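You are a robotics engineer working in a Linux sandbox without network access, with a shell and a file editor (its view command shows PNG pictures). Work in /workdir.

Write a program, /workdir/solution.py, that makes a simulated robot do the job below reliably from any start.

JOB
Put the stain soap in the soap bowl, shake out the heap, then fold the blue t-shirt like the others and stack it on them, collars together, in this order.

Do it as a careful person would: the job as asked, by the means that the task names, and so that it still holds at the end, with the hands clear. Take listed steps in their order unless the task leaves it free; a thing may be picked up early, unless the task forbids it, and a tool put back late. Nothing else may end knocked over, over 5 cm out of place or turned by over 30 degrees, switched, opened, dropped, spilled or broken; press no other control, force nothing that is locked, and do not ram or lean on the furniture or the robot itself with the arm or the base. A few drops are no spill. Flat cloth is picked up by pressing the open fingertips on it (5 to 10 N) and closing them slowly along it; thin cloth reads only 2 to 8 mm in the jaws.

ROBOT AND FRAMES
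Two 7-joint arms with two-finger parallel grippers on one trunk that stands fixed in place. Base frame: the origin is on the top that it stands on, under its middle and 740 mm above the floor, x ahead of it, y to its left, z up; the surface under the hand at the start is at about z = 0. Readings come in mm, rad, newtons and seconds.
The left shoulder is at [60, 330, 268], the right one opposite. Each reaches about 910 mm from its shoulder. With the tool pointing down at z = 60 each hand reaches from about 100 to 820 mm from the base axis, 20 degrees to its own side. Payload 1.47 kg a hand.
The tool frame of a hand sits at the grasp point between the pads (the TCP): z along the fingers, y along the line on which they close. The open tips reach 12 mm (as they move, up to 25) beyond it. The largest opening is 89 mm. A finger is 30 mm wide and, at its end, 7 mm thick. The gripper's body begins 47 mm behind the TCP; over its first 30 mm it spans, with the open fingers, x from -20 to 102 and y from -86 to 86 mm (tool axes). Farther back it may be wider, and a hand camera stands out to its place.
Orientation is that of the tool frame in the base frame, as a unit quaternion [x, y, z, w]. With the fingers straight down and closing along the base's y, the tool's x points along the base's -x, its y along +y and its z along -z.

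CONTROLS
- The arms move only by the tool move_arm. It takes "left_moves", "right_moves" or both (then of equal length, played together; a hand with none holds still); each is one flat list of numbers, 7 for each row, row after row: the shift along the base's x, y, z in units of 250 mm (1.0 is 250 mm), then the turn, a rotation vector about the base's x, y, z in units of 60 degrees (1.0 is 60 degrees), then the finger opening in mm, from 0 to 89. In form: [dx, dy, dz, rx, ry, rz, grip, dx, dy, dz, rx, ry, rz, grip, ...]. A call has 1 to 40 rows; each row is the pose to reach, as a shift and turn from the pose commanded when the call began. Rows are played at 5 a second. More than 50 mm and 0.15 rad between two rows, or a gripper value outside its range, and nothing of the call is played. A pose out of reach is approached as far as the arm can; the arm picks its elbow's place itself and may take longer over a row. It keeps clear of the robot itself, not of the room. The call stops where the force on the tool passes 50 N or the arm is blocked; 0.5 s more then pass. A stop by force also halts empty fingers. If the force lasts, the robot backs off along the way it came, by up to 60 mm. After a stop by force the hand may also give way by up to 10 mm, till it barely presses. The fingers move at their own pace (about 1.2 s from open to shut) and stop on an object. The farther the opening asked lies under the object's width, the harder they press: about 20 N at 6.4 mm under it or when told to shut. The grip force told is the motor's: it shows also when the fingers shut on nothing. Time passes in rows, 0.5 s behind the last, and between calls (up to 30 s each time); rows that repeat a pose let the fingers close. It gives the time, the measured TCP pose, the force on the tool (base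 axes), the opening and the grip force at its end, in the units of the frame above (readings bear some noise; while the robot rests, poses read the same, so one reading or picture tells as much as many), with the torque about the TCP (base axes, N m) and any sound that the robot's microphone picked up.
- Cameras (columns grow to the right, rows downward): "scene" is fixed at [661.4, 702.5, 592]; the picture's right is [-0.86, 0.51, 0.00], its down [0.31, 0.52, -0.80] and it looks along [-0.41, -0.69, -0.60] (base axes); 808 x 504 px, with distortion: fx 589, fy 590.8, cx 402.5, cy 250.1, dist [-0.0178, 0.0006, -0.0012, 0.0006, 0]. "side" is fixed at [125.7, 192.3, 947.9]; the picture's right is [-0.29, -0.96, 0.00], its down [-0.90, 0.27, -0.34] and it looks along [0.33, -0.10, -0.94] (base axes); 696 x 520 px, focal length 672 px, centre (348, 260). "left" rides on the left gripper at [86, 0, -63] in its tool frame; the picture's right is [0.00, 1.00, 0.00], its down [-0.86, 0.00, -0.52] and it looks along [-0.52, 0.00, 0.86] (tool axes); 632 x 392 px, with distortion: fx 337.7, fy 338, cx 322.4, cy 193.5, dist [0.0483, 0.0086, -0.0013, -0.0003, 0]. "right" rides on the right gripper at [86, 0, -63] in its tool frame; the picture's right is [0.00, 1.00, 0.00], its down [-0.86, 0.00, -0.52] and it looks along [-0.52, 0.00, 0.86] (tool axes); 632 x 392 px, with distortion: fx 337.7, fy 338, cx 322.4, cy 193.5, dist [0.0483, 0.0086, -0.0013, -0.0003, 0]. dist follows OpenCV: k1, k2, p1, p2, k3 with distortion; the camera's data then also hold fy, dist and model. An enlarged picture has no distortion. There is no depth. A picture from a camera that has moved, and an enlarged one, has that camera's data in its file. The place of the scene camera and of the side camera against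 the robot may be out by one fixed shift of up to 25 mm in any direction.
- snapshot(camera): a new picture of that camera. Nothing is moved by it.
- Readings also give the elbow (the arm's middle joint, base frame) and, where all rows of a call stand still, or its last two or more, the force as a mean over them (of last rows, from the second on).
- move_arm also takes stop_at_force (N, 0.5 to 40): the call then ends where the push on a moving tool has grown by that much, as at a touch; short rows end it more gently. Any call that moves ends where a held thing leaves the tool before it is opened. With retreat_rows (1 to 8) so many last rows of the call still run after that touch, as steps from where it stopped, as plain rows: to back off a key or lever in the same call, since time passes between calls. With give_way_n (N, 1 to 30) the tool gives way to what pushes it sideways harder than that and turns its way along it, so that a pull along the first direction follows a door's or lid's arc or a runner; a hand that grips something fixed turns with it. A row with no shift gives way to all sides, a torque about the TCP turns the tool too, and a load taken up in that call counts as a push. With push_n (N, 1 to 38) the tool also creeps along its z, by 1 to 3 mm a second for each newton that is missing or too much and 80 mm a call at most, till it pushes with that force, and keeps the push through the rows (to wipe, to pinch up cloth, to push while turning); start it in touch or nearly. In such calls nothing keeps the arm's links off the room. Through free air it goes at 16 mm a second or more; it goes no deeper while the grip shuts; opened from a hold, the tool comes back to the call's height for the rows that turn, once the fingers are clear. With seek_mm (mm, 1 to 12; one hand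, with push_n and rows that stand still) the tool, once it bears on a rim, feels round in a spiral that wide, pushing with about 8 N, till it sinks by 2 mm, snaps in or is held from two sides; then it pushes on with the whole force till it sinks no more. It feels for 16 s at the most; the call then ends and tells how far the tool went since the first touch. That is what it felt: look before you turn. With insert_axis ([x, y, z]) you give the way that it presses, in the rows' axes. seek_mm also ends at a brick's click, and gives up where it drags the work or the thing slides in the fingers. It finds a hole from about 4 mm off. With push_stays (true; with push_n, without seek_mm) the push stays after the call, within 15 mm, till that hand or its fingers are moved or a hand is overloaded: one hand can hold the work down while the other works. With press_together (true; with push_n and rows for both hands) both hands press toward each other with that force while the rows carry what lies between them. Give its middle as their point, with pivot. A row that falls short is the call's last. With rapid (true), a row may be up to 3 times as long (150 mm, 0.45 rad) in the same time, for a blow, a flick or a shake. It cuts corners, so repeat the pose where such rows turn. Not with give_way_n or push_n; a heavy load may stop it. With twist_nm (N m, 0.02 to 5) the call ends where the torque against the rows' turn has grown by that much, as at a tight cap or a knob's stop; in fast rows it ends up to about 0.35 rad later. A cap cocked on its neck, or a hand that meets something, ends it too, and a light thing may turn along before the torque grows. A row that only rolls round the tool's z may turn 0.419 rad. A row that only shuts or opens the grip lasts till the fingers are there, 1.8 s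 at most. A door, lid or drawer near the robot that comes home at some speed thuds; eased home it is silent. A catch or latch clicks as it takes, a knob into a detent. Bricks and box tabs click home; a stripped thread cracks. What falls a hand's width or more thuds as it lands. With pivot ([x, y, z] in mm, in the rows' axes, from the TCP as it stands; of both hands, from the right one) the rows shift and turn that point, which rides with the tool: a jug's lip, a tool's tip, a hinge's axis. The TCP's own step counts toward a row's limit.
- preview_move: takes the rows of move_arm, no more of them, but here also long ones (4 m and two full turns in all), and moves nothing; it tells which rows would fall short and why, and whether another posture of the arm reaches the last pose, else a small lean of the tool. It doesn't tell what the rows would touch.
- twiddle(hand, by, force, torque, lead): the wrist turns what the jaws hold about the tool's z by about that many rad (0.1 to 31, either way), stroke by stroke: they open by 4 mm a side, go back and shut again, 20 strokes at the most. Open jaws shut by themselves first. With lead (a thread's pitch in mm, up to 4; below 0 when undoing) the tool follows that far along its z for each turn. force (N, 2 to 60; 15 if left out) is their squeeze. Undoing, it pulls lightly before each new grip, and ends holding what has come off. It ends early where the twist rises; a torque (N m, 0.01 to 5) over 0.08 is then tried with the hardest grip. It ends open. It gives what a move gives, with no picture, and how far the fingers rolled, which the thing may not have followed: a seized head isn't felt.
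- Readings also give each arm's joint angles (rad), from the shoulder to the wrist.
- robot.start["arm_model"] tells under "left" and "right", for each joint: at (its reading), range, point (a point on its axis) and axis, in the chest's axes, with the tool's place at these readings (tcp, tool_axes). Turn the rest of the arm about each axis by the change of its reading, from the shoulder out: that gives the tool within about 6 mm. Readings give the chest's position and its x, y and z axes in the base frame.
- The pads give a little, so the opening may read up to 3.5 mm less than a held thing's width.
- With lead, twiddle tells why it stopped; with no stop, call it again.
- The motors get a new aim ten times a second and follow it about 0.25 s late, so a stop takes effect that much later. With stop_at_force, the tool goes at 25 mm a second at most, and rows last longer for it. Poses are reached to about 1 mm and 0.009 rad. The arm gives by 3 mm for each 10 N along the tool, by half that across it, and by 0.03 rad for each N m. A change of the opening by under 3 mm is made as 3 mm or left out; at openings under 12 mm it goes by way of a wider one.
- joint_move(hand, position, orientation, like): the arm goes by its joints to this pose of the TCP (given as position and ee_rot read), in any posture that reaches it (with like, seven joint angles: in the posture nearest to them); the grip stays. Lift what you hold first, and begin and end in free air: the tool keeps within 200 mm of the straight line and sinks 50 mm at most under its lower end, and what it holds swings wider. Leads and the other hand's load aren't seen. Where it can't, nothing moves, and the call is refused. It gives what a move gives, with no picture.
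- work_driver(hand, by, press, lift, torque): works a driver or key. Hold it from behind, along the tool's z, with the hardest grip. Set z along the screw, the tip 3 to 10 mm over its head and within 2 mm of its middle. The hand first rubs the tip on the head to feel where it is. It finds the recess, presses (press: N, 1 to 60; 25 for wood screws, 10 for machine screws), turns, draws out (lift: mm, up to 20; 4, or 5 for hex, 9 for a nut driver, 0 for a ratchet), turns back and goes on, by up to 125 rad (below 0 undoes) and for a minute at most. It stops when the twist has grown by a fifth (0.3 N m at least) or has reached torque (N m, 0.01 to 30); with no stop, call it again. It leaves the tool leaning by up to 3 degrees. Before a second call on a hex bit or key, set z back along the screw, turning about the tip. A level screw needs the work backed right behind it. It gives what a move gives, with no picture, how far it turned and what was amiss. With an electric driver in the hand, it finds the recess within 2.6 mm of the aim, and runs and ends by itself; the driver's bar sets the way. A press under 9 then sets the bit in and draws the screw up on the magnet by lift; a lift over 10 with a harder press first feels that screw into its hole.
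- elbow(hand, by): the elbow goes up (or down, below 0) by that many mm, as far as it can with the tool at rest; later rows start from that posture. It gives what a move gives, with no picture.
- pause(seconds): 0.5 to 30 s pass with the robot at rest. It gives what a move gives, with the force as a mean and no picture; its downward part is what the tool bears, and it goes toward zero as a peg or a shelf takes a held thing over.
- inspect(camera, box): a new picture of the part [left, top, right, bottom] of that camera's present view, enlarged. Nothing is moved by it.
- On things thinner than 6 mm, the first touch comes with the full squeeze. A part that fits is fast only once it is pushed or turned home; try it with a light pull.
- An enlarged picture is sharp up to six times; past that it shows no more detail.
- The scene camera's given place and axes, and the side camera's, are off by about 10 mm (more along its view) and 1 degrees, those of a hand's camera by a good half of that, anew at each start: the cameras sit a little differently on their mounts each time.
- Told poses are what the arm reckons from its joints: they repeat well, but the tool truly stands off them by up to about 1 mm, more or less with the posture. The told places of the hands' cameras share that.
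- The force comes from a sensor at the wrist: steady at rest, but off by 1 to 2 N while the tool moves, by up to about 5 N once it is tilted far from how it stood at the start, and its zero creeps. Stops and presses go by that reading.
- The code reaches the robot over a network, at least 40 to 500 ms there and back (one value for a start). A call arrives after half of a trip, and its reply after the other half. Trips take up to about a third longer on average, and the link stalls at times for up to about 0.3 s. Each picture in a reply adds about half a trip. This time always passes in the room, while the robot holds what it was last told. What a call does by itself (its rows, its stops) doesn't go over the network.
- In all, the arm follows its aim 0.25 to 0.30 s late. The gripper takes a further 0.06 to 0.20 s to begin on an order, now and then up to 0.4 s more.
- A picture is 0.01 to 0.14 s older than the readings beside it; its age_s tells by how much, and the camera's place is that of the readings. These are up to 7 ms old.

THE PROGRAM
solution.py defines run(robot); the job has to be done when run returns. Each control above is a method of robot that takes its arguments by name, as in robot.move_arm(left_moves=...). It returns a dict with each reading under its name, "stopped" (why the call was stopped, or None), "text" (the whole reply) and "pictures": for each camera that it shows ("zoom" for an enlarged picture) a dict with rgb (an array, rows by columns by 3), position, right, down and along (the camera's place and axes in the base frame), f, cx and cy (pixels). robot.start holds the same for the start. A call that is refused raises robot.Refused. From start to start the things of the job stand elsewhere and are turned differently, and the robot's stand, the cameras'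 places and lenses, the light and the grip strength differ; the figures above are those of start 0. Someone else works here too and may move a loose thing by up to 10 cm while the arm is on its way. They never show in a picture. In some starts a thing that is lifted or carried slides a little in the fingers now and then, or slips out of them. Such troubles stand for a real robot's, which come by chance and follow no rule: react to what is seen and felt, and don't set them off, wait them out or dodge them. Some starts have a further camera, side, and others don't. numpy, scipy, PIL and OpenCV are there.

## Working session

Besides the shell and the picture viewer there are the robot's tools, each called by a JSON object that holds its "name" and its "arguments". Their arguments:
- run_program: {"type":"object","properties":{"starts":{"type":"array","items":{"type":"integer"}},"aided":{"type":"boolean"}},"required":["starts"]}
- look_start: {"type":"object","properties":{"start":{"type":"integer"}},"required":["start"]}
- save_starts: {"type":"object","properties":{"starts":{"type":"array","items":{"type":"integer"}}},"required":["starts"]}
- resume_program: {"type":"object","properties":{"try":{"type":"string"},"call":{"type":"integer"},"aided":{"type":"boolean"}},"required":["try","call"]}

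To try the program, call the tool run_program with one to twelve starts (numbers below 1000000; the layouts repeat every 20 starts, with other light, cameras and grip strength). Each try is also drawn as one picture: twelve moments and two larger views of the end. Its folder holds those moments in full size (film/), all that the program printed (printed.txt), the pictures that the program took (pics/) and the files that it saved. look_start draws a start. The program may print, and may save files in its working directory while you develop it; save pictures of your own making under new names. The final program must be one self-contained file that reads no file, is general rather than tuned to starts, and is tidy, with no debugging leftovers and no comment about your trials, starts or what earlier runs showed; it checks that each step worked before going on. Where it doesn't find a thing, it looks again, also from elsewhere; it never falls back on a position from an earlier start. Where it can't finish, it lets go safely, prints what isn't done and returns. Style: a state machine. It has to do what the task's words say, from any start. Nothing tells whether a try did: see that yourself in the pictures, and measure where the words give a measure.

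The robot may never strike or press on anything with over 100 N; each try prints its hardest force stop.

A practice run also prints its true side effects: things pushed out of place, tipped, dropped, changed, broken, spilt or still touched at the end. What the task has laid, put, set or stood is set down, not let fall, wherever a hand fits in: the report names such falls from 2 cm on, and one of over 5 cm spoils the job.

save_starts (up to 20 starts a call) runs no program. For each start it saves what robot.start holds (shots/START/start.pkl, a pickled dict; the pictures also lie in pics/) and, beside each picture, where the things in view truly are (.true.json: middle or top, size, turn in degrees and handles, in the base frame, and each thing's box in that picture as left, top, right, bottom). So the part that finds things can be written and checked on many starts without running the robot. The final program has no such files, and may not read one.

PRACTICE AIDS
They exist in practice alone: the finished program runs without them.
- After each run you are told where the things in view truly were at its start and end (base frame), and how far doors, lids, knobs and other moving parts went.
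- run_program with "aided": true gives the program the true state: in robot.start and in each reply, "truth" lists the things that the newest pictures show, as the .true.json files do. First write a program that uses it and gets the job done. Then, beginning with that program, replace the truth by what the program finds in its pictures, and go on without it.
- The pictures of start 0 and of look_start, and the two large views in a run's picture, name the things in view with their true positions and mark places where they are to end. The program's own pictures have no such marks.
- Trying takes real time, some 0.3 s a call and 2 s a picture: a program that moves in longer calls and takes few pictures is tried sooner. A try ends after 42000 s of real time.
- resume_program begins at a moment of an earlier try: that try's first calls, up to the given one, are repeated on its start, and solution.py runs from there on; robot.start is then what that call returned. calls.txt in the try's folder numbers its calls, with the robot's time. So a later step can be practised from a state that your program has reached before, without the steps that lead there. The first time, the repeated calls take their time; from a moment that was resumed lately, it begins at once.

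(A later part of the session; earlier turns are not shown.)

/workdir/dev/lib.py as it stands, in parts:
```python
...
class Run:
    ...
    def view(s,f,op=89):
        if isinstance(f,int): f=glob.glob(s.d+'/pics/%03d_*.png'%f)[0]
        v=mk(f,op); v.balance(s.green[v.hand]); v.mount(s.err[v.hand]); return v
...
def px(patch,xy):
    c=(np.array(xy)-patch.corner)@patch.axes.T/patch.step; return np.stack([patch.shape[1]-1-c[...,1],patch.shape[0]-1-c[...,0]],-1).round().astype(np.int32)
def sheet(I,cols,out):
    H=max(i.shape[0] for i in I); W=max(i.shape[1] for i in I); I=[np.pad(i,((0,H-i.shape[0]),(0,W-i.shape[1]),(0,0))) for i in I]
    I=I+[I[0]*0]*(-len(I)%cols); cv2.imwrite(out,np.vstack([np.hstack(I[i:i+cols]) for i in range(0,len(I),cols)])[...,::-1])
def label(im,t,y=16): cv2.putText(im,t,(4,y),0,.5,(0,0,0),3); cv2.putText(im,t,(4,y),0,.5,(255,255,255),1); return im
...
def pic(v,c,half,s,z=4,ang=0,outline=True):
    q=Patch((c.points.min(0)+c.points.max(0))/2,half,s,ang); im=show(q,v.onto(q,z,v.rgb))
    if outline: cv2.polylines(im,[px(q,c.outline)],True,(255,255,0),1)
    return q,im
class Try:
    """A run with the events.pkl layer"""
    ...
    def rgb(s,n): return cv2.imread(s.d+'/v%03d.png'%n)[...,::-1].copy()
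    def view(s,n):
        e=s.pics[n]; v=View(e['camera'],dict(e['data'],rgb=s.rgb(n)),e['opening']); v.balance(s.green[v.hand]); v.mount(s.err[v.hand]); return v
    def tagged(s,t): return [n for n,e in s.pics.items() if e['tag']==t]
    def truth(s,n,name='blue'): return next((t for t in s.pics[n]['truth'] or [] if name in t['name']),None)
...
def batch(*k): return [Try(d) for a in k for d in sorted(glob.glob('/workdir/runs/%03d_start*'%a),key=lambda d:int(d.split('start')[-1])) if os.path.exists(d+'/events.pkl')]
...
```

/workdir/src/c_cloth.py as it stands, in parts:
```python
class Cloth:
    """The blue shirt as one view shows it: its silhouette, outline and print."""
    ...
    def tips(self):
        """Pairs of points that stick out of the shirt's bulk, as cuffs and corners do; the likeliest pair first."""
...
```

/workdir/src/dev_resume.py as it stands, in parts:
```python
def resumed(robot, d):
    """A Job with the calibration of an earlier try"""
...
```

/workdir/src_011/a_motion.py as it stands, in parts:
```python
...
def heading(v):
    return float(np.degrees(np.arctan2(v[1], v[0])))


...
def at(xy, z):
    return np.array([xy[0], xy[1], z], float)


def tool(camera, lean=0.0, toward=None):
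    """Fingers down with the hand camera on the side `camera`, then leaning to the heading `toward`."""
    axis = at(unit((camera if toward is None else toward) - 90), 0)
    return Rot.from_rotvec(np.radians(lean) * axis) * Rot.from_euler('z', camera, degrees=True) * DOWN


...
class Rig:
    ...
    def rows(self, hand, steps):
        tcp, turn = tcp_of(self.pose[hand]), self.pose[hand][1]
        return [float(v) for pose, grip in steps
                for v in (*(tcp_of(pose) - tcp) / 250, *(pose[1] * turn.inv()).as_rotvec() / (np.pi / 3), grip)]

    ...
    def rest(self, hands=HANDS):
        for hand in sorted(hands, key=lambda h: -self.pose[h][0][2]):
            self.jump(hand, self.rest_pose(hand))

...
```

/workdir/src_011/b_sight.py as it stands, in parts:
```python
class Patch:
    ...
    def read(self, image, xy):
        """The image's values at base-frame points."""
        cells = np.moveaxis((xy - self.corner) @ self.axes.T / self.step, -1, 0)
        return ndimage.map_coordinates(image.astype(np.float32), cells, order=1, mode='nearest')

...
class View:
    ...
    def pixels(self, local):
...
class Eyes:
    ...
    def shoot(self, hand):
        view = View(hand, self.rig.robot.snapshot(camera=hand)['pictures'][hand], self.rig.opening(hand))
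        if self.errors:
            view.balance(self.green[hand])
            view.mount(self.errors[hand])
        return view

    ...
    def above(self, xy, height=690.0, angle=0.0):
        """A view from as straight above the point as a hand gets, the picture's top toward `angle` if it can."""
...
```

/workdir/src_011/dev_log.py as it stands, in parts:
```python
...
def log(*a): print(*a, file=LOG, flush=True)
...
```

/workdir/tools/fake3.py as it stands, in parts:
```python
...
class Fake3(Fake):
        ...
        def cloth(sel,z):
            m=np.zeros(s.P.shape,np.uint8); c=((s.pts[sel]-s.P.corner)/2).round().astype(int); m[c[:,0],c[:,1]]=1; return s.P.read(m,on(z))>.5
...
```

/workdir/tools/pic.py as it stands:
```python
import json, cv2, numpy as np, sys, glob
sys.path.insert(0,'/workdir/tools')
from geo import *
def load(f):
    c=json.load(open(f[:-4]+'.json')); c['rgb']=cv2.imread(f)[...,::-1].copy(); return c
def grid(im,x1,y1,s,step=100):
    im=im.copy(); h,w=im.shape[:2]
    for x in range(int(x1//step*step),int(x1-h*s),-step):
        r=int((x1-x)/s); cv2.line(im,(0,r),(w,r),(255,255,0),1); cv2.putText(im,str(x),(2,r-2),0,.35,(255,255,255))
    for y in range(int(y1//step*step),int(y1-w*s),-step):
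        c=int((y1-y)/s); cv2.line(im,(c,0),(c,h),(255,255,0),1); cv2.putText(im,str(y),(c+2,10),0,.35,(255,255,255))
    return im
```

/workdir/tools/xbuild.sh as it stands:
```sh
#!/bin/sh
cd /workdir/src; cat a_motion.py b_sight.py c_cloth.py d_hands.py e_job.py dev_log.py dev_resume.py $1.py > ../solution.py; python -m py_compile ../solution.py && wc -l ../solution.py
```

View /workdir/view/a.png

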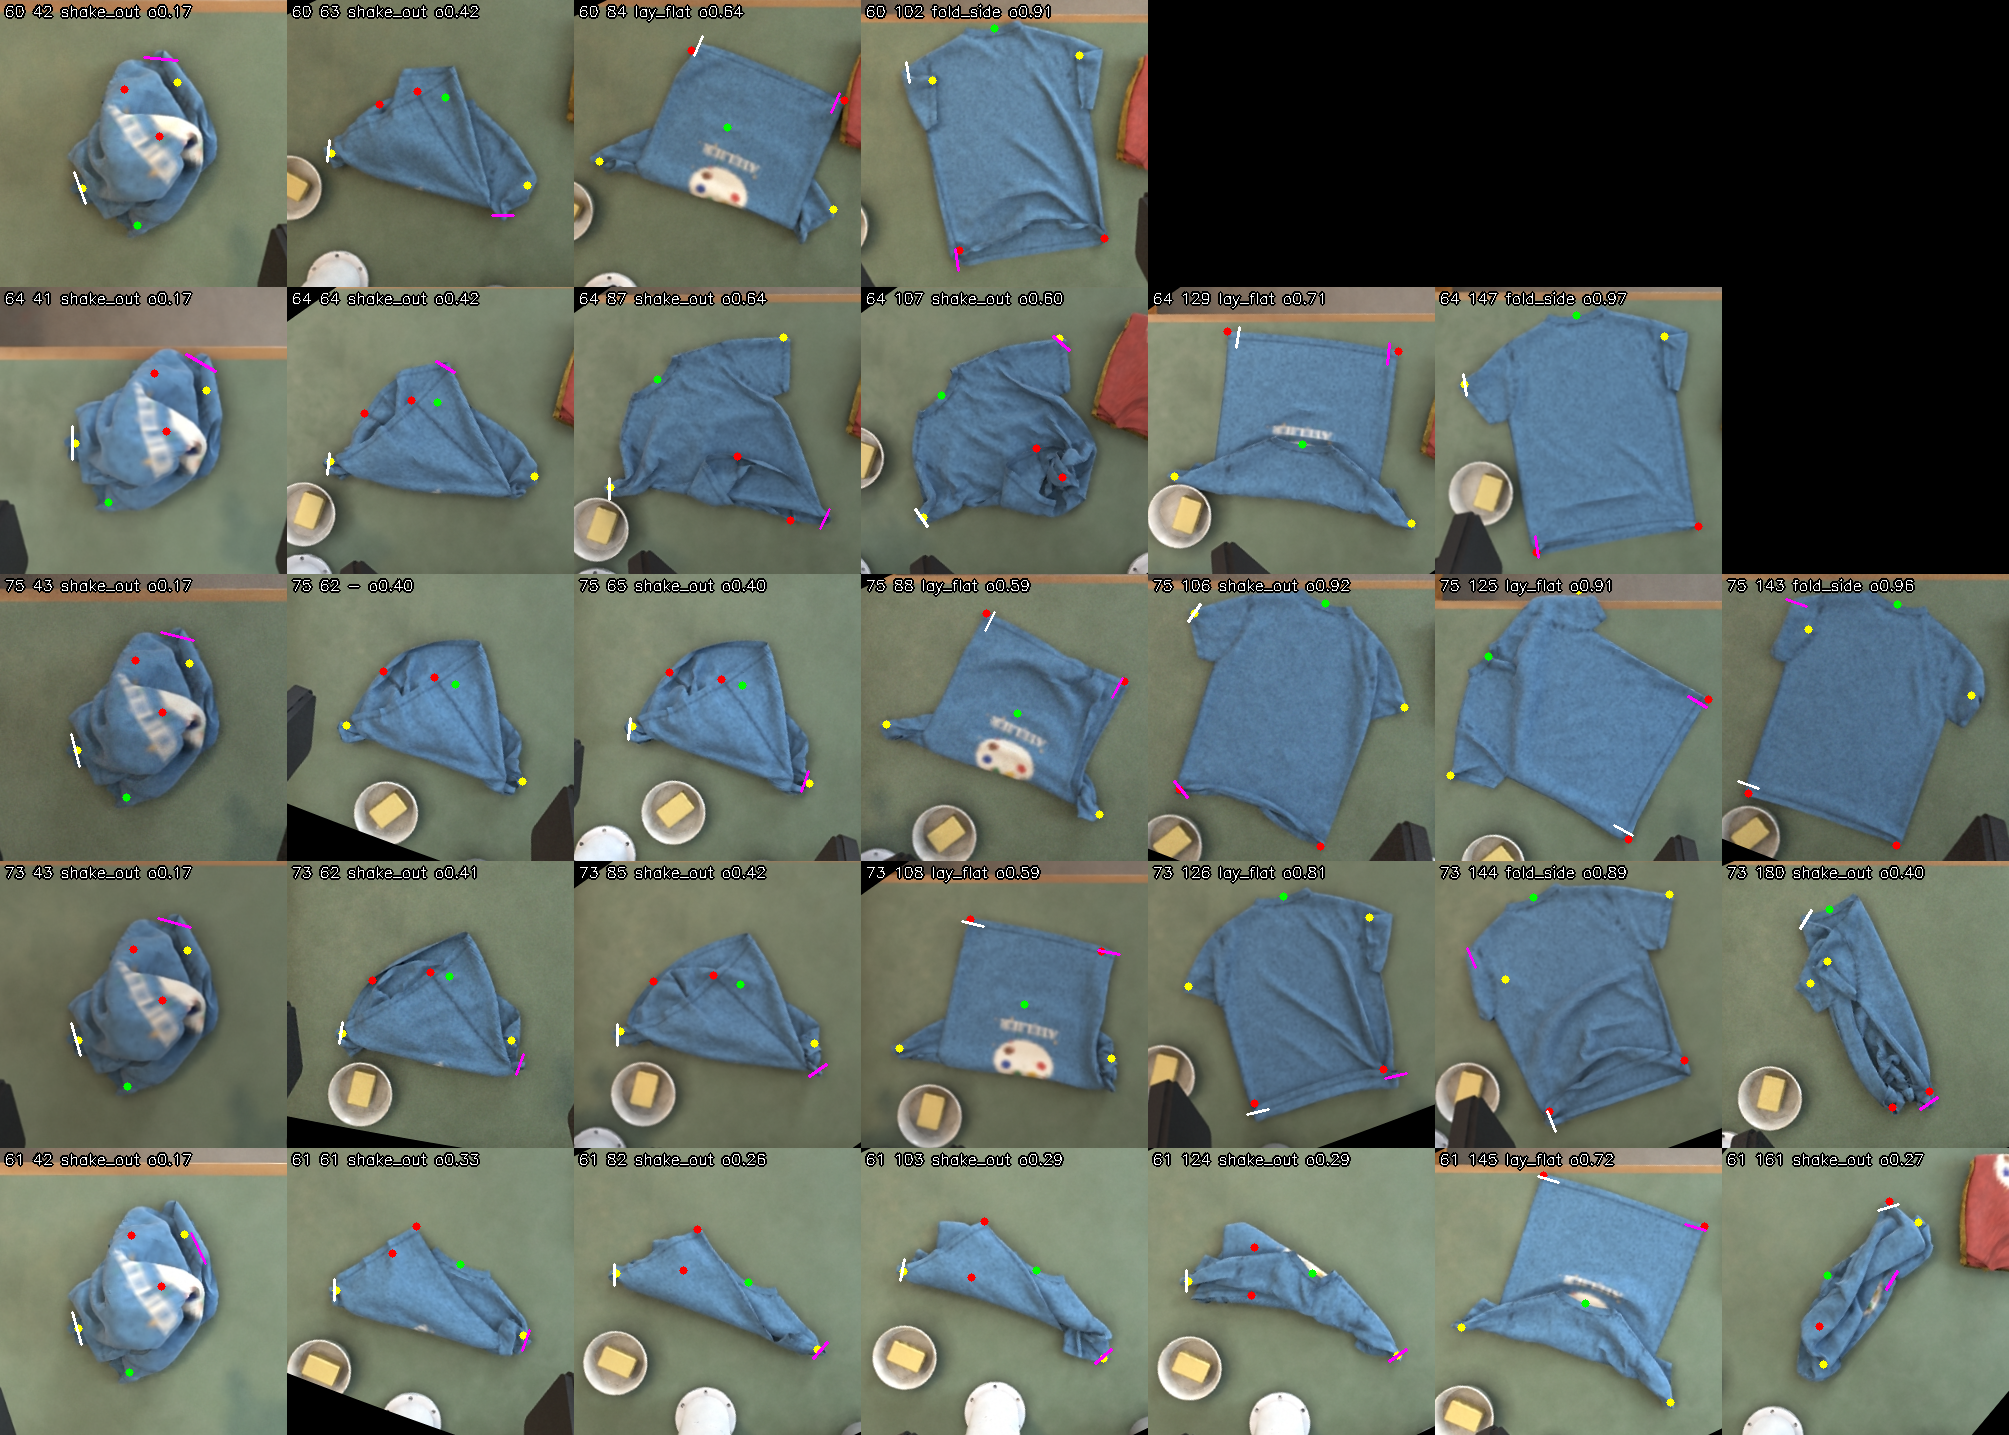

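```bash
cd /workdir; cat > dev/heaps1.py <<'E'
exec(open('/workdir/dev/lib.py').read())
I=[]
for T in batch(*map(int,sys.argv[1:])):
    L=[e for e in T.looks if e['state']=='size_up']
    if len(L)<2 or not T.takes: continue
    x=T.takes[0]; e=[e for e in L if e['n']<=x['n']][-1]; e2=[e for e in L if e['n']>x['n']]
    if not e2: continue
    v=T.view(e['n']); c=Cloth(v,T.table,4); t=T.truth(e['n']); oc=np.array(t['own_corners'])[:,:2]
    ang=heading(oc[2]-oc[3])+50
    q,im=pic(v,c,145,1.0,10,ang=ang,outline=False)
    for k,p in enumerate(oc): cv2.circle(im,tuple(px(q,p[:2]).tolist()),3,(255,0,0) if k<2 else (255,255,0),-1)
    for h,p in x['paths'].items():
        R_=Rot.from_quat(p[1][1]); d=R_.apply([0,1,0])[:2]; w=np.array([-d[1],d[0]])
        for s in (1,-1): cv2.line(im,*[tuple(px(q,p[1][0][:2]+s*d*24+k*15*w).tolist()) for k in(1,-1)],(255,255,255) if h=='left' else (255,0,255),2)
    ops=[l for l in open(T.d+'/log.txt') if 'push_n' in l][0]; ops=re.findall(r'\] (\d+\.\d) \[',ops)
    label(im,'%s o%.2f %s'%(T.name,T.truth(e2[0]['n'])['lies_open'],' '.join(ops))); I.append(im)
sheet(I,7,'/workdir/view/a.png')
E
python dev/heaps1.py 10 11
```

```text
(no output)
```

View /workdir/view/a.png

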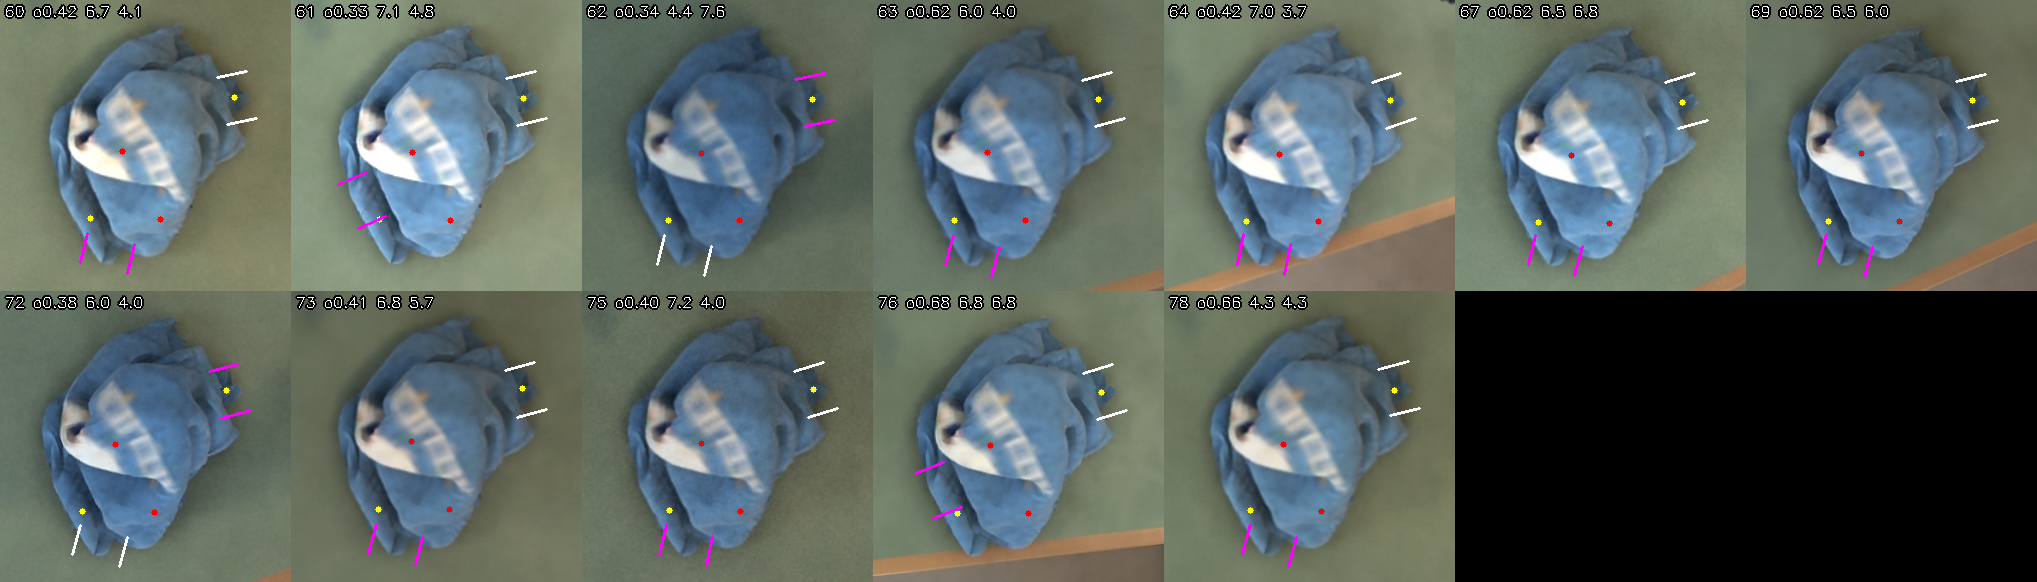

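```bash
cd /workdir; python - <<'E'
exec(open('/workdir/dev/lib.py').read())
I=[]
for a in ('60','73','75','63','67'):
    T=Try('runs/011_start'+a); ns=T.tagged('held')[:3]
    for n in ns: I.append(label(cv2.resize(T.rgb(n),(505,315)),'%s %d %s op %s'%(a,n,T.pics[n]['camera'],T.pics[n]['opening'])))
    e=[e for e in T.looks if e['n']>ns[-1]][0]; v=T.view(e['n']); c=Cloth(v,T.table,4); q,im=pic(v,c,(190,300),1.2,4,ang=e['frame'][2],outline=False); I.append(im)
sheet(I,4,'view/a.png')
E
for s in 60 63; do grep -A22 'STATE shake_out' runs/011_start$s/log.txt | head -22 | cut -c1-170; done
```

```text
STATE shake_out n 42 t 77.3 real 194 11:58:01
take cost 6.3 {'left': ([447, 214, 0], 110, 0, '->', [359, 365, 14], ''), 'right': ([619, 107, 3], 175, 15, '->', [200, -72, 14], '')}
  43 joint_move t 80.1 real 5   L [326, 389, 404] 88.7 [0.3, 0.4, -0.1]   | q [-0.2, -0.8, -0.0, 2.2, 0.0, 1.5, -0.0]
  44 move_arm t 81.8 real 3 1  L [326, 389, 404] 45.2 [0.4, 0.3, -0.1] R [326, -389, 404] 45.2 [-0.1, -0.5, -0.1]   | q [-0.2, -0.8, -0.0, 2.2, 0.0, 1.5, -0.0] [-0.2, -0.
  45 joint_move t 85.1 real 6   L [448, 214, 194] 45.2 [-0.1, 0.5, 0.0]   | q [0.2, -0.2, 0.0, 2.3, 0.0, 1.0, 2.2]
  46 joint_move t 89.2 real 8   R [612, 106, 192] 45.2 [0.2, -0.8, -0.2]   | q [0.7, 0.7, 0.0, 1.1, -0.2, 1.1, -2.2]
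  47 move_arm t 90.7 real 10 4  L [447, 214, 42] 45.2 [0.0, 0.2, -0.3] R [614, 107, 48] 45.2 [0.3, -0.3, 0.4]   | q [0.2, 0.1, 0.0, 2.5, -0.0, 0.5, 2.2] [0.7, 0.9, 0.0, 1
  48 move_arm t 97.8 real 269 8 {'push_n': 7} L [450, 213, 28] 6.7 [1.0, -0.1, 7.1] R [621, 109, 28] 4.1 [0.1, 1.2, 7.3]   | q [0.2, 0.2, 0.0, 2.5, -0.0, 0.5, 2.2] [0.7, 
  49 move_arm t 100.7 real 178 10 {'rapid': True} L [530, 202, 620] 6.1 [0.3, -0.7, -0.4] R [440, -70, 621] 4.1 [0.5, -1.4, -1.9]   | q [0.6, -0.5, -0.2, 1.9, -0.1, 0.7, 
  50 move_arm t 104.6 real 190 3 {'stop_at_force': 2.5} L [554, 267, 618] 6.1 [-0.1, -1.8, -0.3] R [416, -134, 620] 2.3 [0.8, -0.1, -1.5] stopped in row 3 (right hand): t
  51 move_arm t 107.4 real 108 7 {'rapid': True} L [556, 260, 622] 6.1 [0.0, -1.4, -0.1] R [422, -125, 627] 2.3 [0.7, -0.5, -1.3]   | q [0.6, -0.5, -0.4, 1.8, -0.0, 0.7, 
  52 move_arm t 112.3 real 199 17 {'rapid': True} L [349, 336, 38] 5.5 [0.1, -0.6, 0.6] R [212, -42, 38] 2.3 [0.4, 0.5, 0.4]   | q [0.5, -0.2, -0.6, 2.9, -0.3, 0.4, 0.7] 
  53 snapshot t 0.0 real 8 scene held {'own_corners': [[457, 165, 16], [427, 244, 15], [347, 334, 15], [260, -65, 1]], 'neck': [445, 107, 2], 'lies_open': 0.42, 'top_z': 
  54 snapshot t 0.0 real 9 left held {'own_corners': [[457, 165, 16], [427, 244, 15], [347, 334, 15], [260, -65, 1]], 'neck': [445, 107, 2], 'lies_open': 0.42, 'top_z': 4
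  55 snapshot t 0.0 real 10 right held {'own_corners': [[457, 165, 16], [427, 244, 15], [347, 334, 16], [260, -65, 1]], 'neck': [445, 107, 2], 'lies_open': 0.42, 'top_z':
  56 move_arm t 116.6 real 110 7  L [349, 336, 148] 30.7 [0.0, 0.5, -0.2] R [211, -42, 148] 30.4 [0.3, 0.1, 0.1]   | q [0.5, -0.6, -0.5, 2.8, -0.3, 0.9, 0.8] [1.0, -0.4, 
STATE size_up n 56 t 116.6 real 1309 12:16:37
  57 joint_move t 118.5 real 6   L [326, 389, 403] 30.7 [0.0, 0.3, 0.0]   | q [-0.2, -0.8, 0.0, 2.2, 0.0, 1.5, -0.0]
  58 joint_move t 120.7 real 9   R [326, -390, 404] 30.4 [0.1, -0.6, -0.1]   | q [-0.2, -0.8, -0.0, 2.2, 0.0, 1.5, -0.1]
  59 move_arm t 123.2 real 7 1  L [326, 389, 404] 88.7 [0.3, 0.5, -0.3]   | q [-0.2, -0.8, -0.0, 2.2, 0.0, 1.5, -0.0]
  60 joint_move t 125.8 real 8   L [419, 96, 591] 88.7 [0.3, -0.2, -0.1]   | q [0.6, -0.3, 0.0, 1.5, -0.2, 1.4, 0.3]
  61 snapshot t 0.0 real 2 left  {'own_corners': [[457, 165, 15], [430, 245, 13], [328, 345, 17], [260, -65, 1]], 'neck': [445, 106, 2], 'lies_open': 0.42, 'top_z': 46.0}
STATE shake_out n 43 t 86.3 real 319 12:00:08
take cost 1.7 {'left': ([500, -30, 0], -90, 0, '->', [162, 36, 14], ''), 'right': ([617, -197, 0], -30, 0, '->', [395, -366, 14], '')}
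  44 joint_move t 89.9 real 10   R [326, -389, 404] 88.8 [0.1, 0.3, -0.5]   | q [-0.2, -0.8, 0.0, 2.2, 0.0, 1.5, -0.1]
  45 move_arm t 91.7 real 6 1  L [326, 389, 403] 45.2 [-0.4, 0.3, -0.2] R [326, -389, 403] 44.8 [-0.1, 0.2, -0.2]   | q [-0.2, -0.8, 0.0, 2.2, 0.0, 1.5, -0.1] [-0.2, -0.8
  46 joint_move t 94.8 real 9   L [500, -29, 194] 45.2 [-0.3, 0.3, -0.3]   | q [0.7, 0.4, 0.0, 1.7, -0.0, 1.1, -0.9]
  47 joint_move t 98.0 real 9   R [617, -197, 195] 44.8 [0.2, -0.1, -0.2]   | q [0.2, 0.4, -0.0, 1.7, 0.0, 1.1, 0.8]
  48 move_arm t 100.4 real 39 4  L [500, -30, 44] 45.2 [-0.1, 0.2, -0.6] R [618, -197, 44] 44.8 [-0.1, 0.1, 0.0]   | q [0.6, 0.6, 0.0, 1.8, -0.0, 0.8, -0.9] [0.2, 0.6, -0
  49 move_arm t 104.2 real 185 8 {'push_n': 7} L [501, -32, 27] 6.0 [-1.4, 0.0, 7.3] R [619, -197, 27] 4.0 [-1.2, -1.2, 7.7]   | q [0.6, 0.6, 0.1, 1.8, -0.0, 0.7, -0.9] [
  50 move_arm t 107.9 real 246 10 {'rapid': True} L [398, 76, 617] 5.6 [-0.4, 0.1, -0.8] R [536, -174, 617] 4.0 [-0.6, 1.0, 0.2]   | q [0.7, -0.6, 0.2, 1.9, -0.6, 1.1, -0
  51 move_arm t 113.0 real 204 3 {'stop_at_force': 2.5} L [349, 160, 616] 5.6 [1.0, -2.2, -0.9] R [586, -259, 616] 4.0 [-2.0, 3.1, 0.3] stopped in row 3 (left hand): the 
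  52 move_arm t 116.1 real 141 7 {'rapid': True} L [351, 154, 624] 5.6 [0.4, -1.0, -0.7] R [584, -251, 621] 4.0 [-0.8, 1.7, 0.1]   | q [0.7, -0.8, 0.2, 2.0, -0.6, 1.3, -0
  53 move_arm t 121.9 real 267 17 {'rapid': True} L [164, 34, 39] 4.4 [0.0, -0.6, 0.1] R [392, -362, 39] 3.6 [-0.5, 1.1, 0.2]   | q [1.2, -0.1, 0.0, 2.8, 0.0, 0.4, -0.4] 
  54 snapshot t 0.0 real 15 scene held {'own_corners': [[605, -220, 12], [444, 85, 12], [164, 27, 18], [429, -333, 5]], 'neck': [391, -105, 2], 'lies_open': 0.6, 'top_z':
  55 snapshot t 0.0 real 20 left held {'own_corners': [[605, -220, 12], [444, 85, 12], [164, 27, 18], [429, -333, 5]], 'neck': [391, -105, 2], 'lies_open': 0.6, 'top_z': 
  56 snapshot t 0.0 real 22 right held {'own_corners': [[605, -220, 12], [444, 85, 12], [164, 27, 18], [429, -333, 5]], 'neck': [391, -105, 2], 'lies_open': 0.6, 'top_z':
  57 move_arm t 127.0 real 112 7  L [163, 34, 149] 29.6 [-0.2, 0.2, -0.3] R [392, -363, 150] 29.6 [-0.3, 0.3, -0.2]   | q [1.2, -0.4, -0.0, 2.7, -0.0, 0.9, -0.4] [0.2, -0
STATE size_up n 57 t 127.0 real 1605 12:21:34
  58 joint_move t 129.7 real 8   L [326, 390, 404] 29.6 [-0.4, 0.3, 0.1]   | q [-0.2, -0.8, 0.0, 2.2, 0.0, 1.5, -0.1]
  59 joint_move t 131.5 real 6   R [326, -389, 405] 29.6 [-0.2, -0.3, 0.1]   | q [-0.2, -0.8, -0.0, 2.2, 0.0, 1.5, -0.0]
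  60 move_arm t 133.3 real 5 1  R [327, -389, 404] 88.8 [0.0, 0.0, -0.2]   | q [-0.2, -0.8, -0.0, 2.2, 0.0, 1.5, -0.0]
  61 joint_move t 136.0 real 7   R [408, -91, 592] 88.8 [-0.1, 0.5, 0.2]   | q [0.6, -0.4, 0.0, 1.5, -0.1, 1.4, 0.1]
  62 snapshot t 0.0 real 2 right  {'own_corners': [[603, -220, 12], [444, 85, 12], [155, 28, 15], [427, -329, 5]], 'neck': [390, -103, 2], 'lies_open': 0.62, 'top_z': 35.
```

View /workdir/view/a.png

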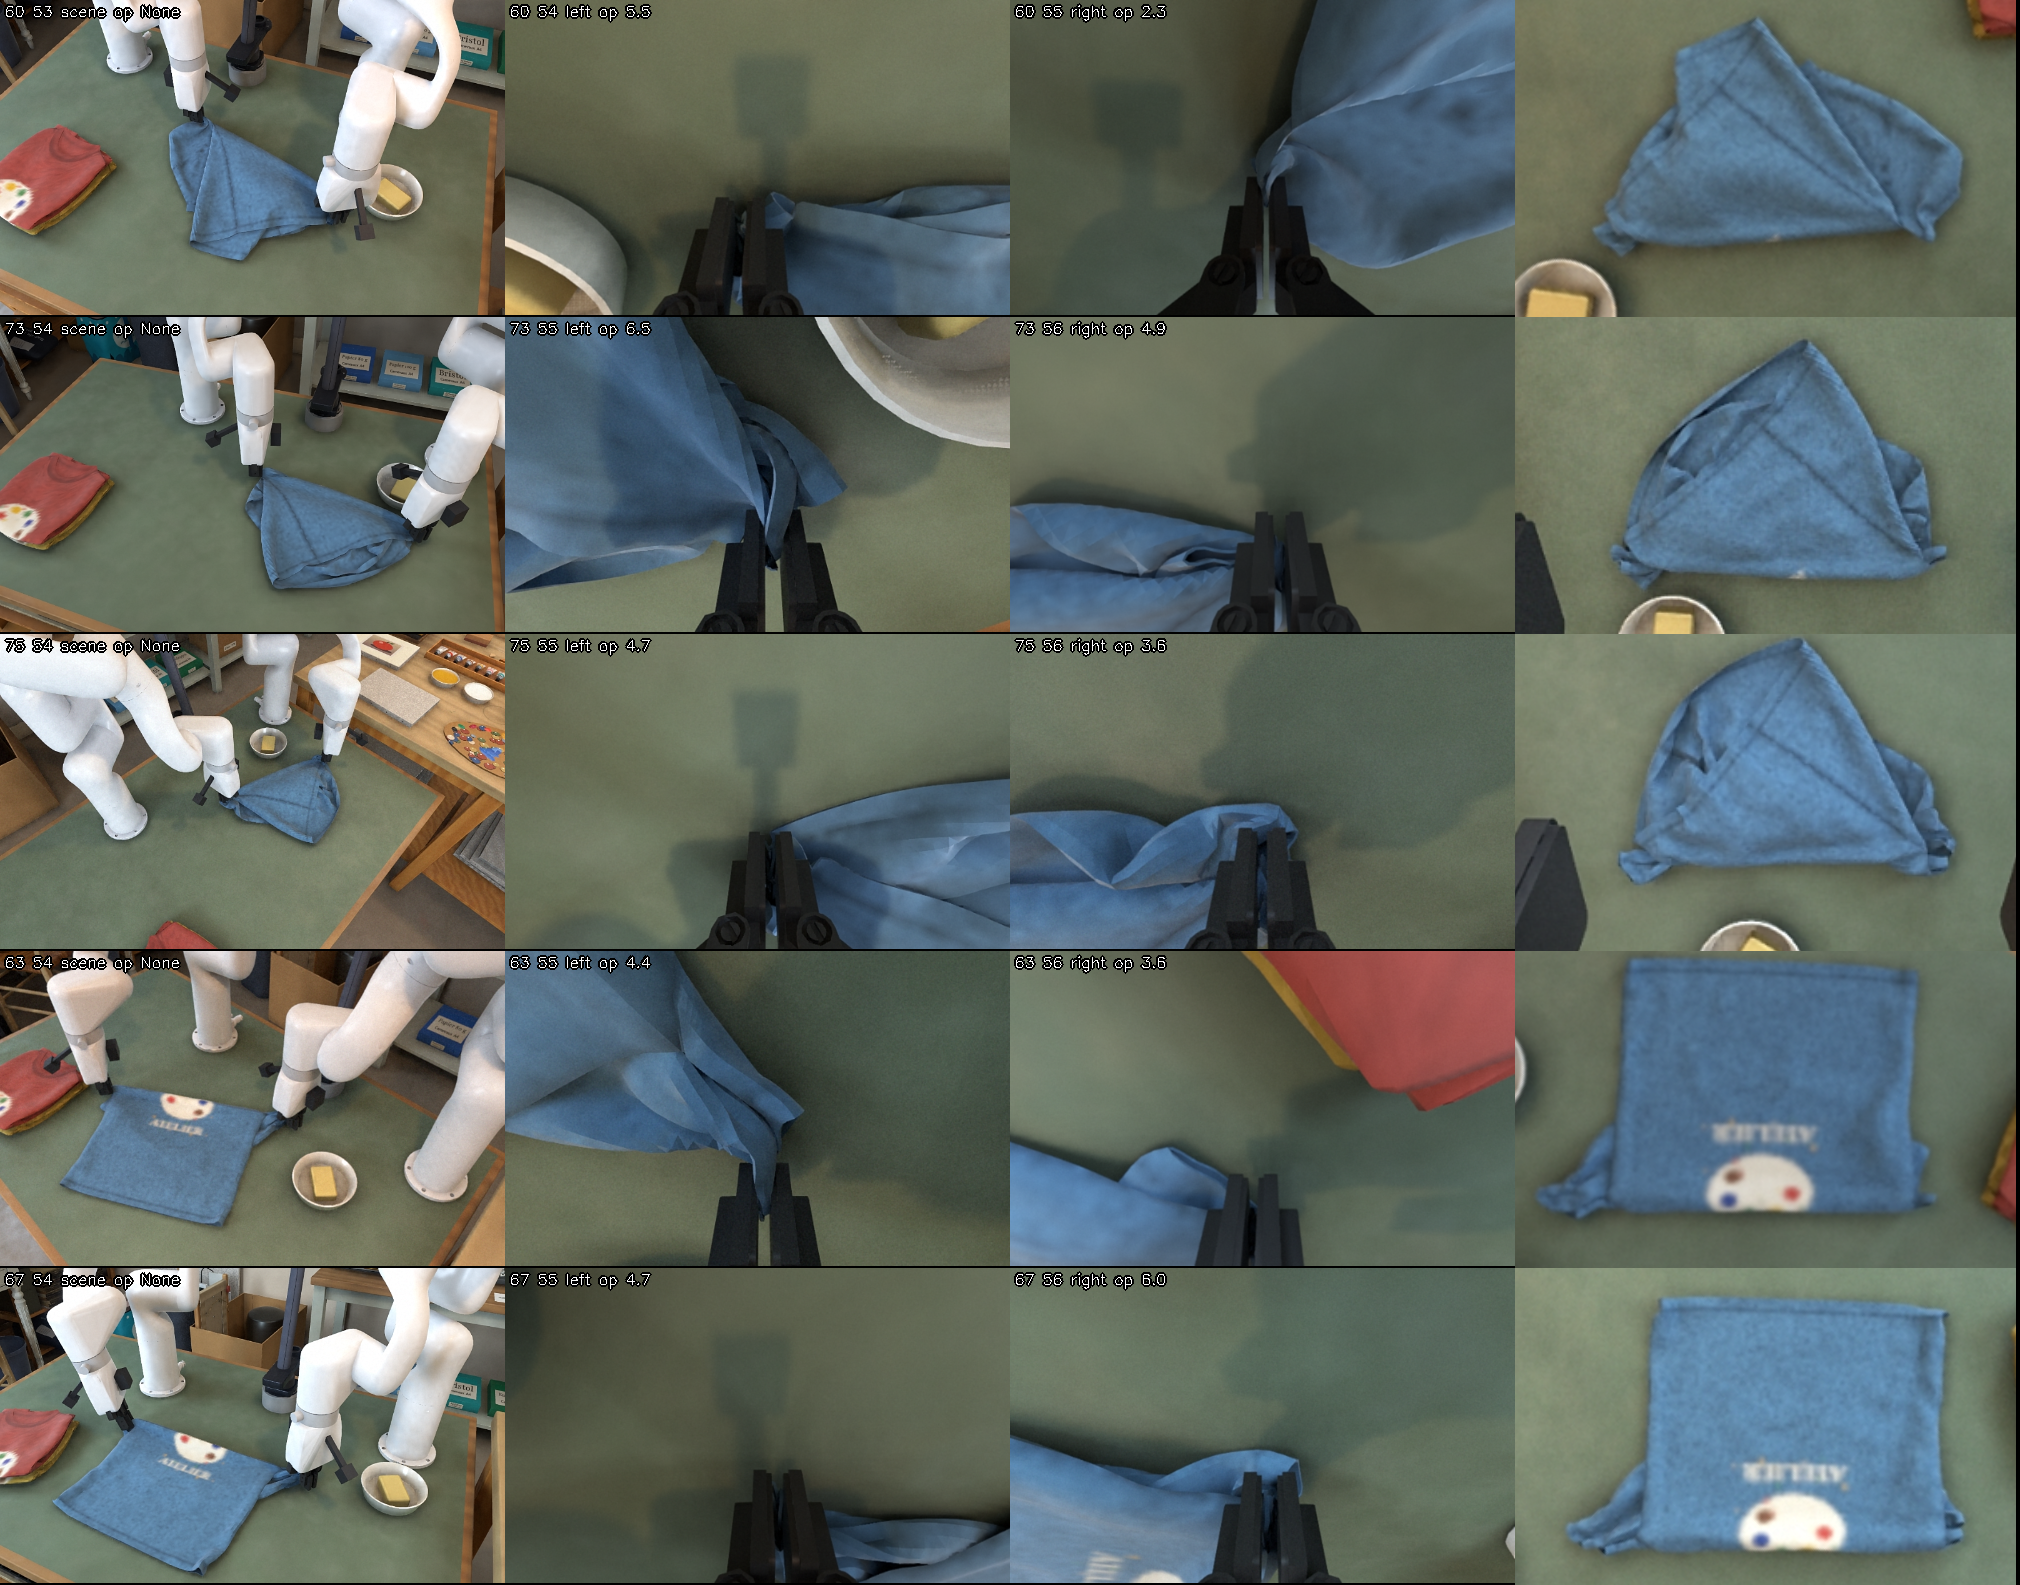

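```bash
cd /workdir; cat > src/x3.py <<'E'
def experiment(robot):
    J, R = resumed(robot, '011_start63'); rig = J.rig
    R.state = 'x'; cloth = Cloth(J.eyes.shoot('right'), J.eyes.table, 4); a, b = cloth.tips()[0]; log(a, b)
    R.tag = 'z'
    for tip in (a, b):
        v = J.eyes.above(tip, 250); hand = v.hand
        p = v.pixels((at(tip, 8) - v.position) @ v.frame); log(p)
        R.inspect(camera=hand, box=[int(p[0] - 90), int(p[1] - 70), int(p[0] + 90), int(p[1] + 70)]) if False else None
        L = robot.inspect(camera=hand, box=[int(p[0] - 100), int(p[1] - 75), int(p[0] + 100), int(p[1] + 75)])
        cv2.imwrite('zoom%d.png' % R.n, np.ascontiguousarray(L['pictures']['zoom']['rgb'][..., ::-1]))
    rig.rest()
    def prev(aims):
        try:
            L = robot.preview_move(**{h + '_moves': rig.rows(h, [(p, rig.grip[h]) for p in ps]) for h, ps in aims.items()})
            log({k: v for k, v in L.items() if k != 'pictures'})
        except robot.Refused as e: log('REF', e)
    P = lambda x, y, z, c=0, l=0, t=None: (np.array([x, y, z], float), tool(c, l, t))
    prev({'left': [P(400, 200, 300), P(400, 100, 200)]})
    prev({'left': [P(400, 200, 300), P(1000, 100, 200), P(400, 100, 200)]})
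    for d in (90, 70, 55, 45, 35):
        log('d', d); prev({'left': [P(400, 200, 300, 90), P(400, d, 200, 90)], 'right': [P(400, -200, 300, -90), P(400, -d, 200, -90)]})
E
sh tools/xbuild.sh x3; sed -n 40,46p runs/011_start63/calls.txt | cut -c1-150
```

```text
1384 ../solution.py
40 82.0 s joint_move
41 83.6 s move_arm
42 86.3 s joint_move
43 86.7 s snapshot
44 89.9 s joint_move
45 91.7 s move_arm
46 94.8 s joint_move
```

{"name": "resume_program", "arguments": {"try": "011_start63", "call": 42, "aided": true}}

```text
start 63: the program ran to its end; ended at 103 s after 16 calls; force stops 0; side effects: none; picture: runs/014_start63/film.png
truly, at the start (base frame, mm): stain soap middle [445.0, -253.0, 13.0], turned -134.0 degrees; bowl top [241.0, 173.0, 5.0], turned 150.0 degrees; blue painting t-shirt middle [516.0, -132.0, 35.0], its own corners (two of the hem, then the upper outer ends) [[597.0, -136.0, 2.0], [521.0, -155.0, 1.0], [499.0, -34.0, 1.0], [578.0, -205.0, 3.0]], the middle of its top edge [423.0, -81.0, 2.0], 17% lying open; soap bowl middle [241.0, 173.0, 18.0], turned 150.0 degrees
truly, at the end (base frame, mm): stain soap middle [244.0, 174.0, 18.0], turned -135.0 degrees; bowl top [241.0, 173.0, 5.0], turned 150.0 degrees; blue painting t-shirt middle [516.0, -132.0, 35.0], its own corners (two of the hem, then the upper outer ends) [[597.0, -136.0, 2.0], [521.0, -155.0, 1.0], [499.0, -34.0, 1.0], [578.0, -205.0, 3.0]], the middle of its top edge [423.0, -81.0, 2.0], 17% lying open; small canvas middle [380.0, 570.0, 129.0], turned -3.0 degrees; folded red t-shirt middle [520.0, -512.0, 31.0], turned 97.0 degrees
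```

```bash
cd /workdir; cat runs/014_*/log.txt | cut -c1-900; python - <<'E'
import cv2,glob,numpy as np
fs=sorted(glob.glob('/workdir/runs/014_start63/zoom*.png')); I=[cv2.imread(f) for f in fs]; print([i.shape for i in I])
cv2.imwrite('/workdir/view/a.png',np.hstack([cv2.resize(i,(900,675)) for i in I]))
E
```

```text
  1 snapshot t 0.0 real 2 right  {'own_corners': [[597, -136, 2], [521, -155, 1], [499, -34, 1], [578, -205, 3]], 'neck': [423, -81, 2], 'lies_open': 0.17, 'top_z': 127.0}
[502.13730567 -19.74677957] [ 626.26174006 -200.21058048]
  2 joint_move t 88.8 real 4   R [461, -20, 152] 88.8 [-0.2, 0.6, -0.4]   | q [0.6, 0.0, 0.1, 2.3, -0.9, 0.5, 1.4]
  3 snapshot t 0.0 real 2 right z {'own_corners': [[597, -136, 2], [521, -155, 1], [499, -34, 1], [578, -205, 3]], 'neck': [423, -81, 2], 'lies_open': 0.17, 'top_z': 127.0}
[313.12704 205.8319 ]
  4 joint_move t 93.1 real 6   R [325, -389, 404] 88.8 [0.0, 0.3, -0.4]   | q [-0.2, -0.8, 0.0, 2.2, 0.0, 1.5, -0.1]
  5 joint_move t 96.8 real 7   L [585, -199, 152] 88.8 [-0.1, 0.1, -0.3]   | q [0.9, 0.8, 0.0, 1.2, -0.6, 0.8, 1.2]
  6 snapshot t 0.0 real 2 left z {'own_corners': [[597, -136, 2], [521, -155, 1], [499, -34, 1], [578, -205, 3]], 'neck': [423, -81, 2], 'lies_open': 0.17, 'top_z': 127.0}
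[328.36853 200.6716 ]
  7 joint_move t 101.2 real 7   L [326, 389, 404] 88.8 [0.0, 0.5, -0.8]   | q [-0.2, -0.8, 0.0, 2.2, 0.0, 1.5, -0.1]
{'stopped': None, 'text': 'every row is in reach', 'every row is in reach': '', 'truth': [{'name': 'stain soap', 'centre': [244.0, 174.0, 18.0], 'size': [70.0, 45.0, 25.0], 'yaw': -135.0, 'tilt': 0, 'foot_top_z': [5.0, 30.0]}, {'name': 'bowl', 'top': [241.0, 173.0, 5.0], 'size': [78.0, 78.0], 'yaw': 150.0}, {'name': 'blue painting t-shirt', 'centre': [516.0, -132.0, 35.0], 'corners': [[479.0, -218.0, 10.0], [626.0, -199.0, 4.0], [543.0, -32.0, 6.0], [412.0, -71.0, 7.0]], 'top_z': 127.0, 'own_corners': [[597.0, -136.0, 2.0], [521.0, -155.0, 1.0], [499.0, -34.0, 1.0], [578.0, -205.0, 3.0]], 'lies_open': 0.17, 'neck': [423.0, -81.0, 2.0]}, {'name': 'small canvas', 'centre': [380.0, 570.0, 129.0], 'size': [240.0, 180.0, 18.0], 'yaw': -3.0, 'tilt': 0, 'foot_top_z': [120.0, 138.0]}, {'name': 'folded red t-shirt', 'centre': [520.0, -512.0, 31.0], 'size': [215.0, 244.0, 21.0], 'yaw': 97.0, 'tilt
{'stopped': None, 'text': 'left hand would fall short: row 2, 3 (row 2: the arm is stretched; short by 299.0 mm and 0.0 rad; another posture of the arm reaches the last pose)', 'left hand would fall short': 'row 2, 3 (row 2: the arm is stretched; short by 299.0 mm and 0.0 rad; another posture of the arm reaches the last pose)', 'truth': [{'name': 'stain soap', 'centre': [244.0, 174.0, 18.0], 'size': [70.0, 45.0, 25.0], 'yaw': -135.0, 'tilt': 0, 'foot_top_z': [5.0, 30.0]}, {'name': 'bowl', 'top': [241.0, 173.0, 5.0], 'size': [78.0, 78.0], 'yaw': 150.0}, {'name': 'blue painting t-shirt', 'centre': [516.0, -132.0, 35.0], 'corners': [[479.0, -218.0, 10.0], [626.0, -199.0, 4.0], [543.0, -32.0, 6.0], [412.0, -71.0, 7.0]], 'top_z': 127.0, 'own_corners': [[597.0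, -136.0, 2.0], [521.0, -155.0, 1.0], [499.0, -34.0, 1.0], [578.0, -205.0, 3.0]], 'lies_open': 0.17, 'neck': [423.0, -81.0, 2.0]}, {'nam
d 90
{'stopped': None, 'text': 'every row is in reach', 'every row is in reach': '', 'truth': [{'name': 'stain soap', 'centre': [244.0, 174.0, 18.0], 'size': [70.0, 45.0, 25.0], 'yaw': -135.0, 'tilt': 0, 'foot_top_z': [5.0, 30.0]}, {'name': 'bowl', 'top': [241.0, 173.0, 5.0], 'size': [78.0, 78.0], 'yaw': 150.0}, {'name': 'blue painting t-shirt', 'centre': [516.0, -132.0, 35.0], 'corners': [[479.0, -218.0, 10.0], [626.0, -199.0, 4.0], [543.0, -32.0, 6.0], [412.0, -71.0, 7.0]], 'top_z': 127.0, 'own_corners': [[597.0, -136.0, 2.0], [521.0, -155.0, 1.0], [499.0, -34.0, 1.0], [578.0, -205.0, 3.0]], 'lies_open': 0.17, 'neck': [423.0, -81.0, 2.0]}, {'name': 'small canvas', 'centre': [380.0, 570.0, 129.0], 'size': [240.0, 180.0, 18.0], 'yaw': -3.0, 'tilt': 0, 'foot_top_z': [120.0, 138.0]}, {'name': 'folded red t-shirt', 'centre': [520.0, -512.0, 31.0], 'size': [215.0, 244.0, 21.0], 'yaw': 97.0, 'tilt
d 70
{'stopped': None, 'text': 'every row is in reach', 'every row is in reach': '', 'truth': [{'name': 'stain soap', 'centre': [244.0, 174.0, 18.0], 'size': [70.0, 45.0, 25.0], 'yaw': -135.0, 'tilt': 0, 'foot_top_z': [5.0, 30.0]}, {'name': 'bowl', 'top': [241.0, 173.0, 5.0], 'size': [78.0, 78.0], 'yaw': 150.0}, {'name': 'blue painting t-shirt', 'centre': [516.0, -132.0, 35.0], 'corners': [[479.0, -218.0, 10.0], [626.0, -199.0, 4.0], [543.0, -32.0, 6.0], [412.0, -71.0, 7.0]], 'top_z': 127.0, 'own_corners': [[597.0, -136.0, 2.0], [521.0, -155.0, 1.0], [499.0, -34.0, 1.0], [578.0, -205.0, 3.0]], 'lies_open': 0.17, 'neck': [423.0, -81.0, 2.0]}, {'name': 'small canvas', 'centre': [380.0, 570.0, 129.0], 'size': [240.0, 180.0, 18.0], 'yaw': -3.0, 'tilt':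 0, 'foot_top_z': [120.0, 138.0]}, {'name': 'folded red t-shirt', 'centre': [520.0, -512.0, 31.0], 'size': [215.0, 244.0, 21.0], 'yaw': 97.0, 'tilt
d 55
{'stopped': None, 'text': 'every row is in reach', 'every row is in reach': '', 'truth': [{'name': 'stain soap', 'centre': [244.0, 174.0, 18.0], 'size': [70.0, 45.0, 25.0], 'yaw': -135.0, 'tilt': 0, 'foot_top_z': [5.0, 30.0]}, {'name': 'bowl', 'top': [241.0, 173.0, 5.0], 'size': [78.0, 78.0], 'yaw': 150.0}, {'name': 'blue painting t-shirt', 'centre': [516.0, -132.0, 35.0], 'corners': [[479.0, -218.0, 10.0], [626.0, -199.0, 4.0], [543.0, -32.0, 6.0], [412.0, -71.0, 7.0]], 'top_z': 127.0, 'own_corners': [[597.0, -136.0, 2.0], [521.0, -155.0, 1.0], [499.0, -34.0, 1.0], [578.0, -205.0, 3.0]], 'lies_open': 0.17, 'neck': [423.0, -81.0, 2.0]}, {'name': 'small canvas', 'centre': [380.0, 570.0, 129.0], 'size': [240.0, 180.0, 18.0], 'yaw': -3.0, 'tilt': 0, 'foot_top_z': [120.0, 138.0]}, {'name': 'folded red t-shirt', 'centre': [520.0, -512.0, 31.0], 'size': [215.0, 244.0, 21.0], 'yaw': 97.0, 'tilt
d 45
{'stopped': None, 'text': 'every row is in reach', 'every row is in reach': '', 'truth': [{'name': 'stain soap', 'centre': [244.0, 174.0, 18.0], 'size': [70.0, 45.0, 25.0], 'yaw': -135.0, 'tilt': 0, 'foot_top_z': [5.0, 30.0]}, {'name': 'bowl', 'top': [241.0, 173.0, 5.0], 'size': [78.0, 78.0], 'yaw': 150.0}, {'name': 'blue painting t-shirt', 'centre': [516.0, -132.0, 35.0], 'corners': [[479.0, -218.0, 10.0], [626.0, -199.0, 4.0], [543.0, -32.0, 6.0], [412.0, -71.0, 7.0]], 'top_z': 127.0, 'own_corners': [[597.0, -136.0, 2.0], [521.0, -155.0, 1.0], [499.0, -34.0, 1.0], [578.0, -205.0, 3.0]], 'lies_open': 0.17, 'neck': [423.0, -81.0, 2.0]}, {'name': 'small canvas', 'centre': [380.0, 570.0, 129.0], 'size': [240.0, 180.0, 18.0], 'yaw': -3.0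, 'tilt': 0, 'foot_top_z': [120.0, 138.0]}, {'name': 'folded red t-shirt', 'centre': [520.0, -512.0, 31.0], 'size': [215.0, 244.0, 21.0], 'yaw': 97.0, 'tilt
d 35
{'stopped': None, 'text': 'left hand would fall short: row 2 (row 2: the arm would meet the other arm; short by 9.0 mm and 0.0 rad; another posture of the arm reaches the last pose)', 'left hand would fall short': 'row 2 (row 2: the arm would meet the other arm; short by 9.0 mm and 0.0 rad; another posture of the arm reaches the last pose)', 'truth': [{'name': 'stain soap', 'centre': [244.0, 174.0, 18.0], 'size': [70.0, 45.0, 25.0], 'yaw': -135.0, 'tilt': 0, 'foot_top_z': [5.0, 30.0]}, {'name': 'bowl', 'top': [241.0, 173.0, 5.0], 'size': [78.0, 78.0], 'yaw': 150.0}, {'name': 'blue painting t-shirt', 'centre': [516.0, -132.0, 35.0], 'corners': [[479.0, -218.0, 10.0], [626.0, -199.0, 4.0], [543.0, -32.0, 6.0], [412.0, -71.0, 7.0]], 'top_z': 127.0, 'own_corners': [[597.0, -136.0, 2.0], [521.0, -155.0, 1.0], [499.0, -34.0, 1.0], [578.0, -205.0, 3.0]], 'lies_open': 0.17, 'neck': [423.0, -81.0
END real 325
[(389, 632, 3), (389, 632, 3)]
```

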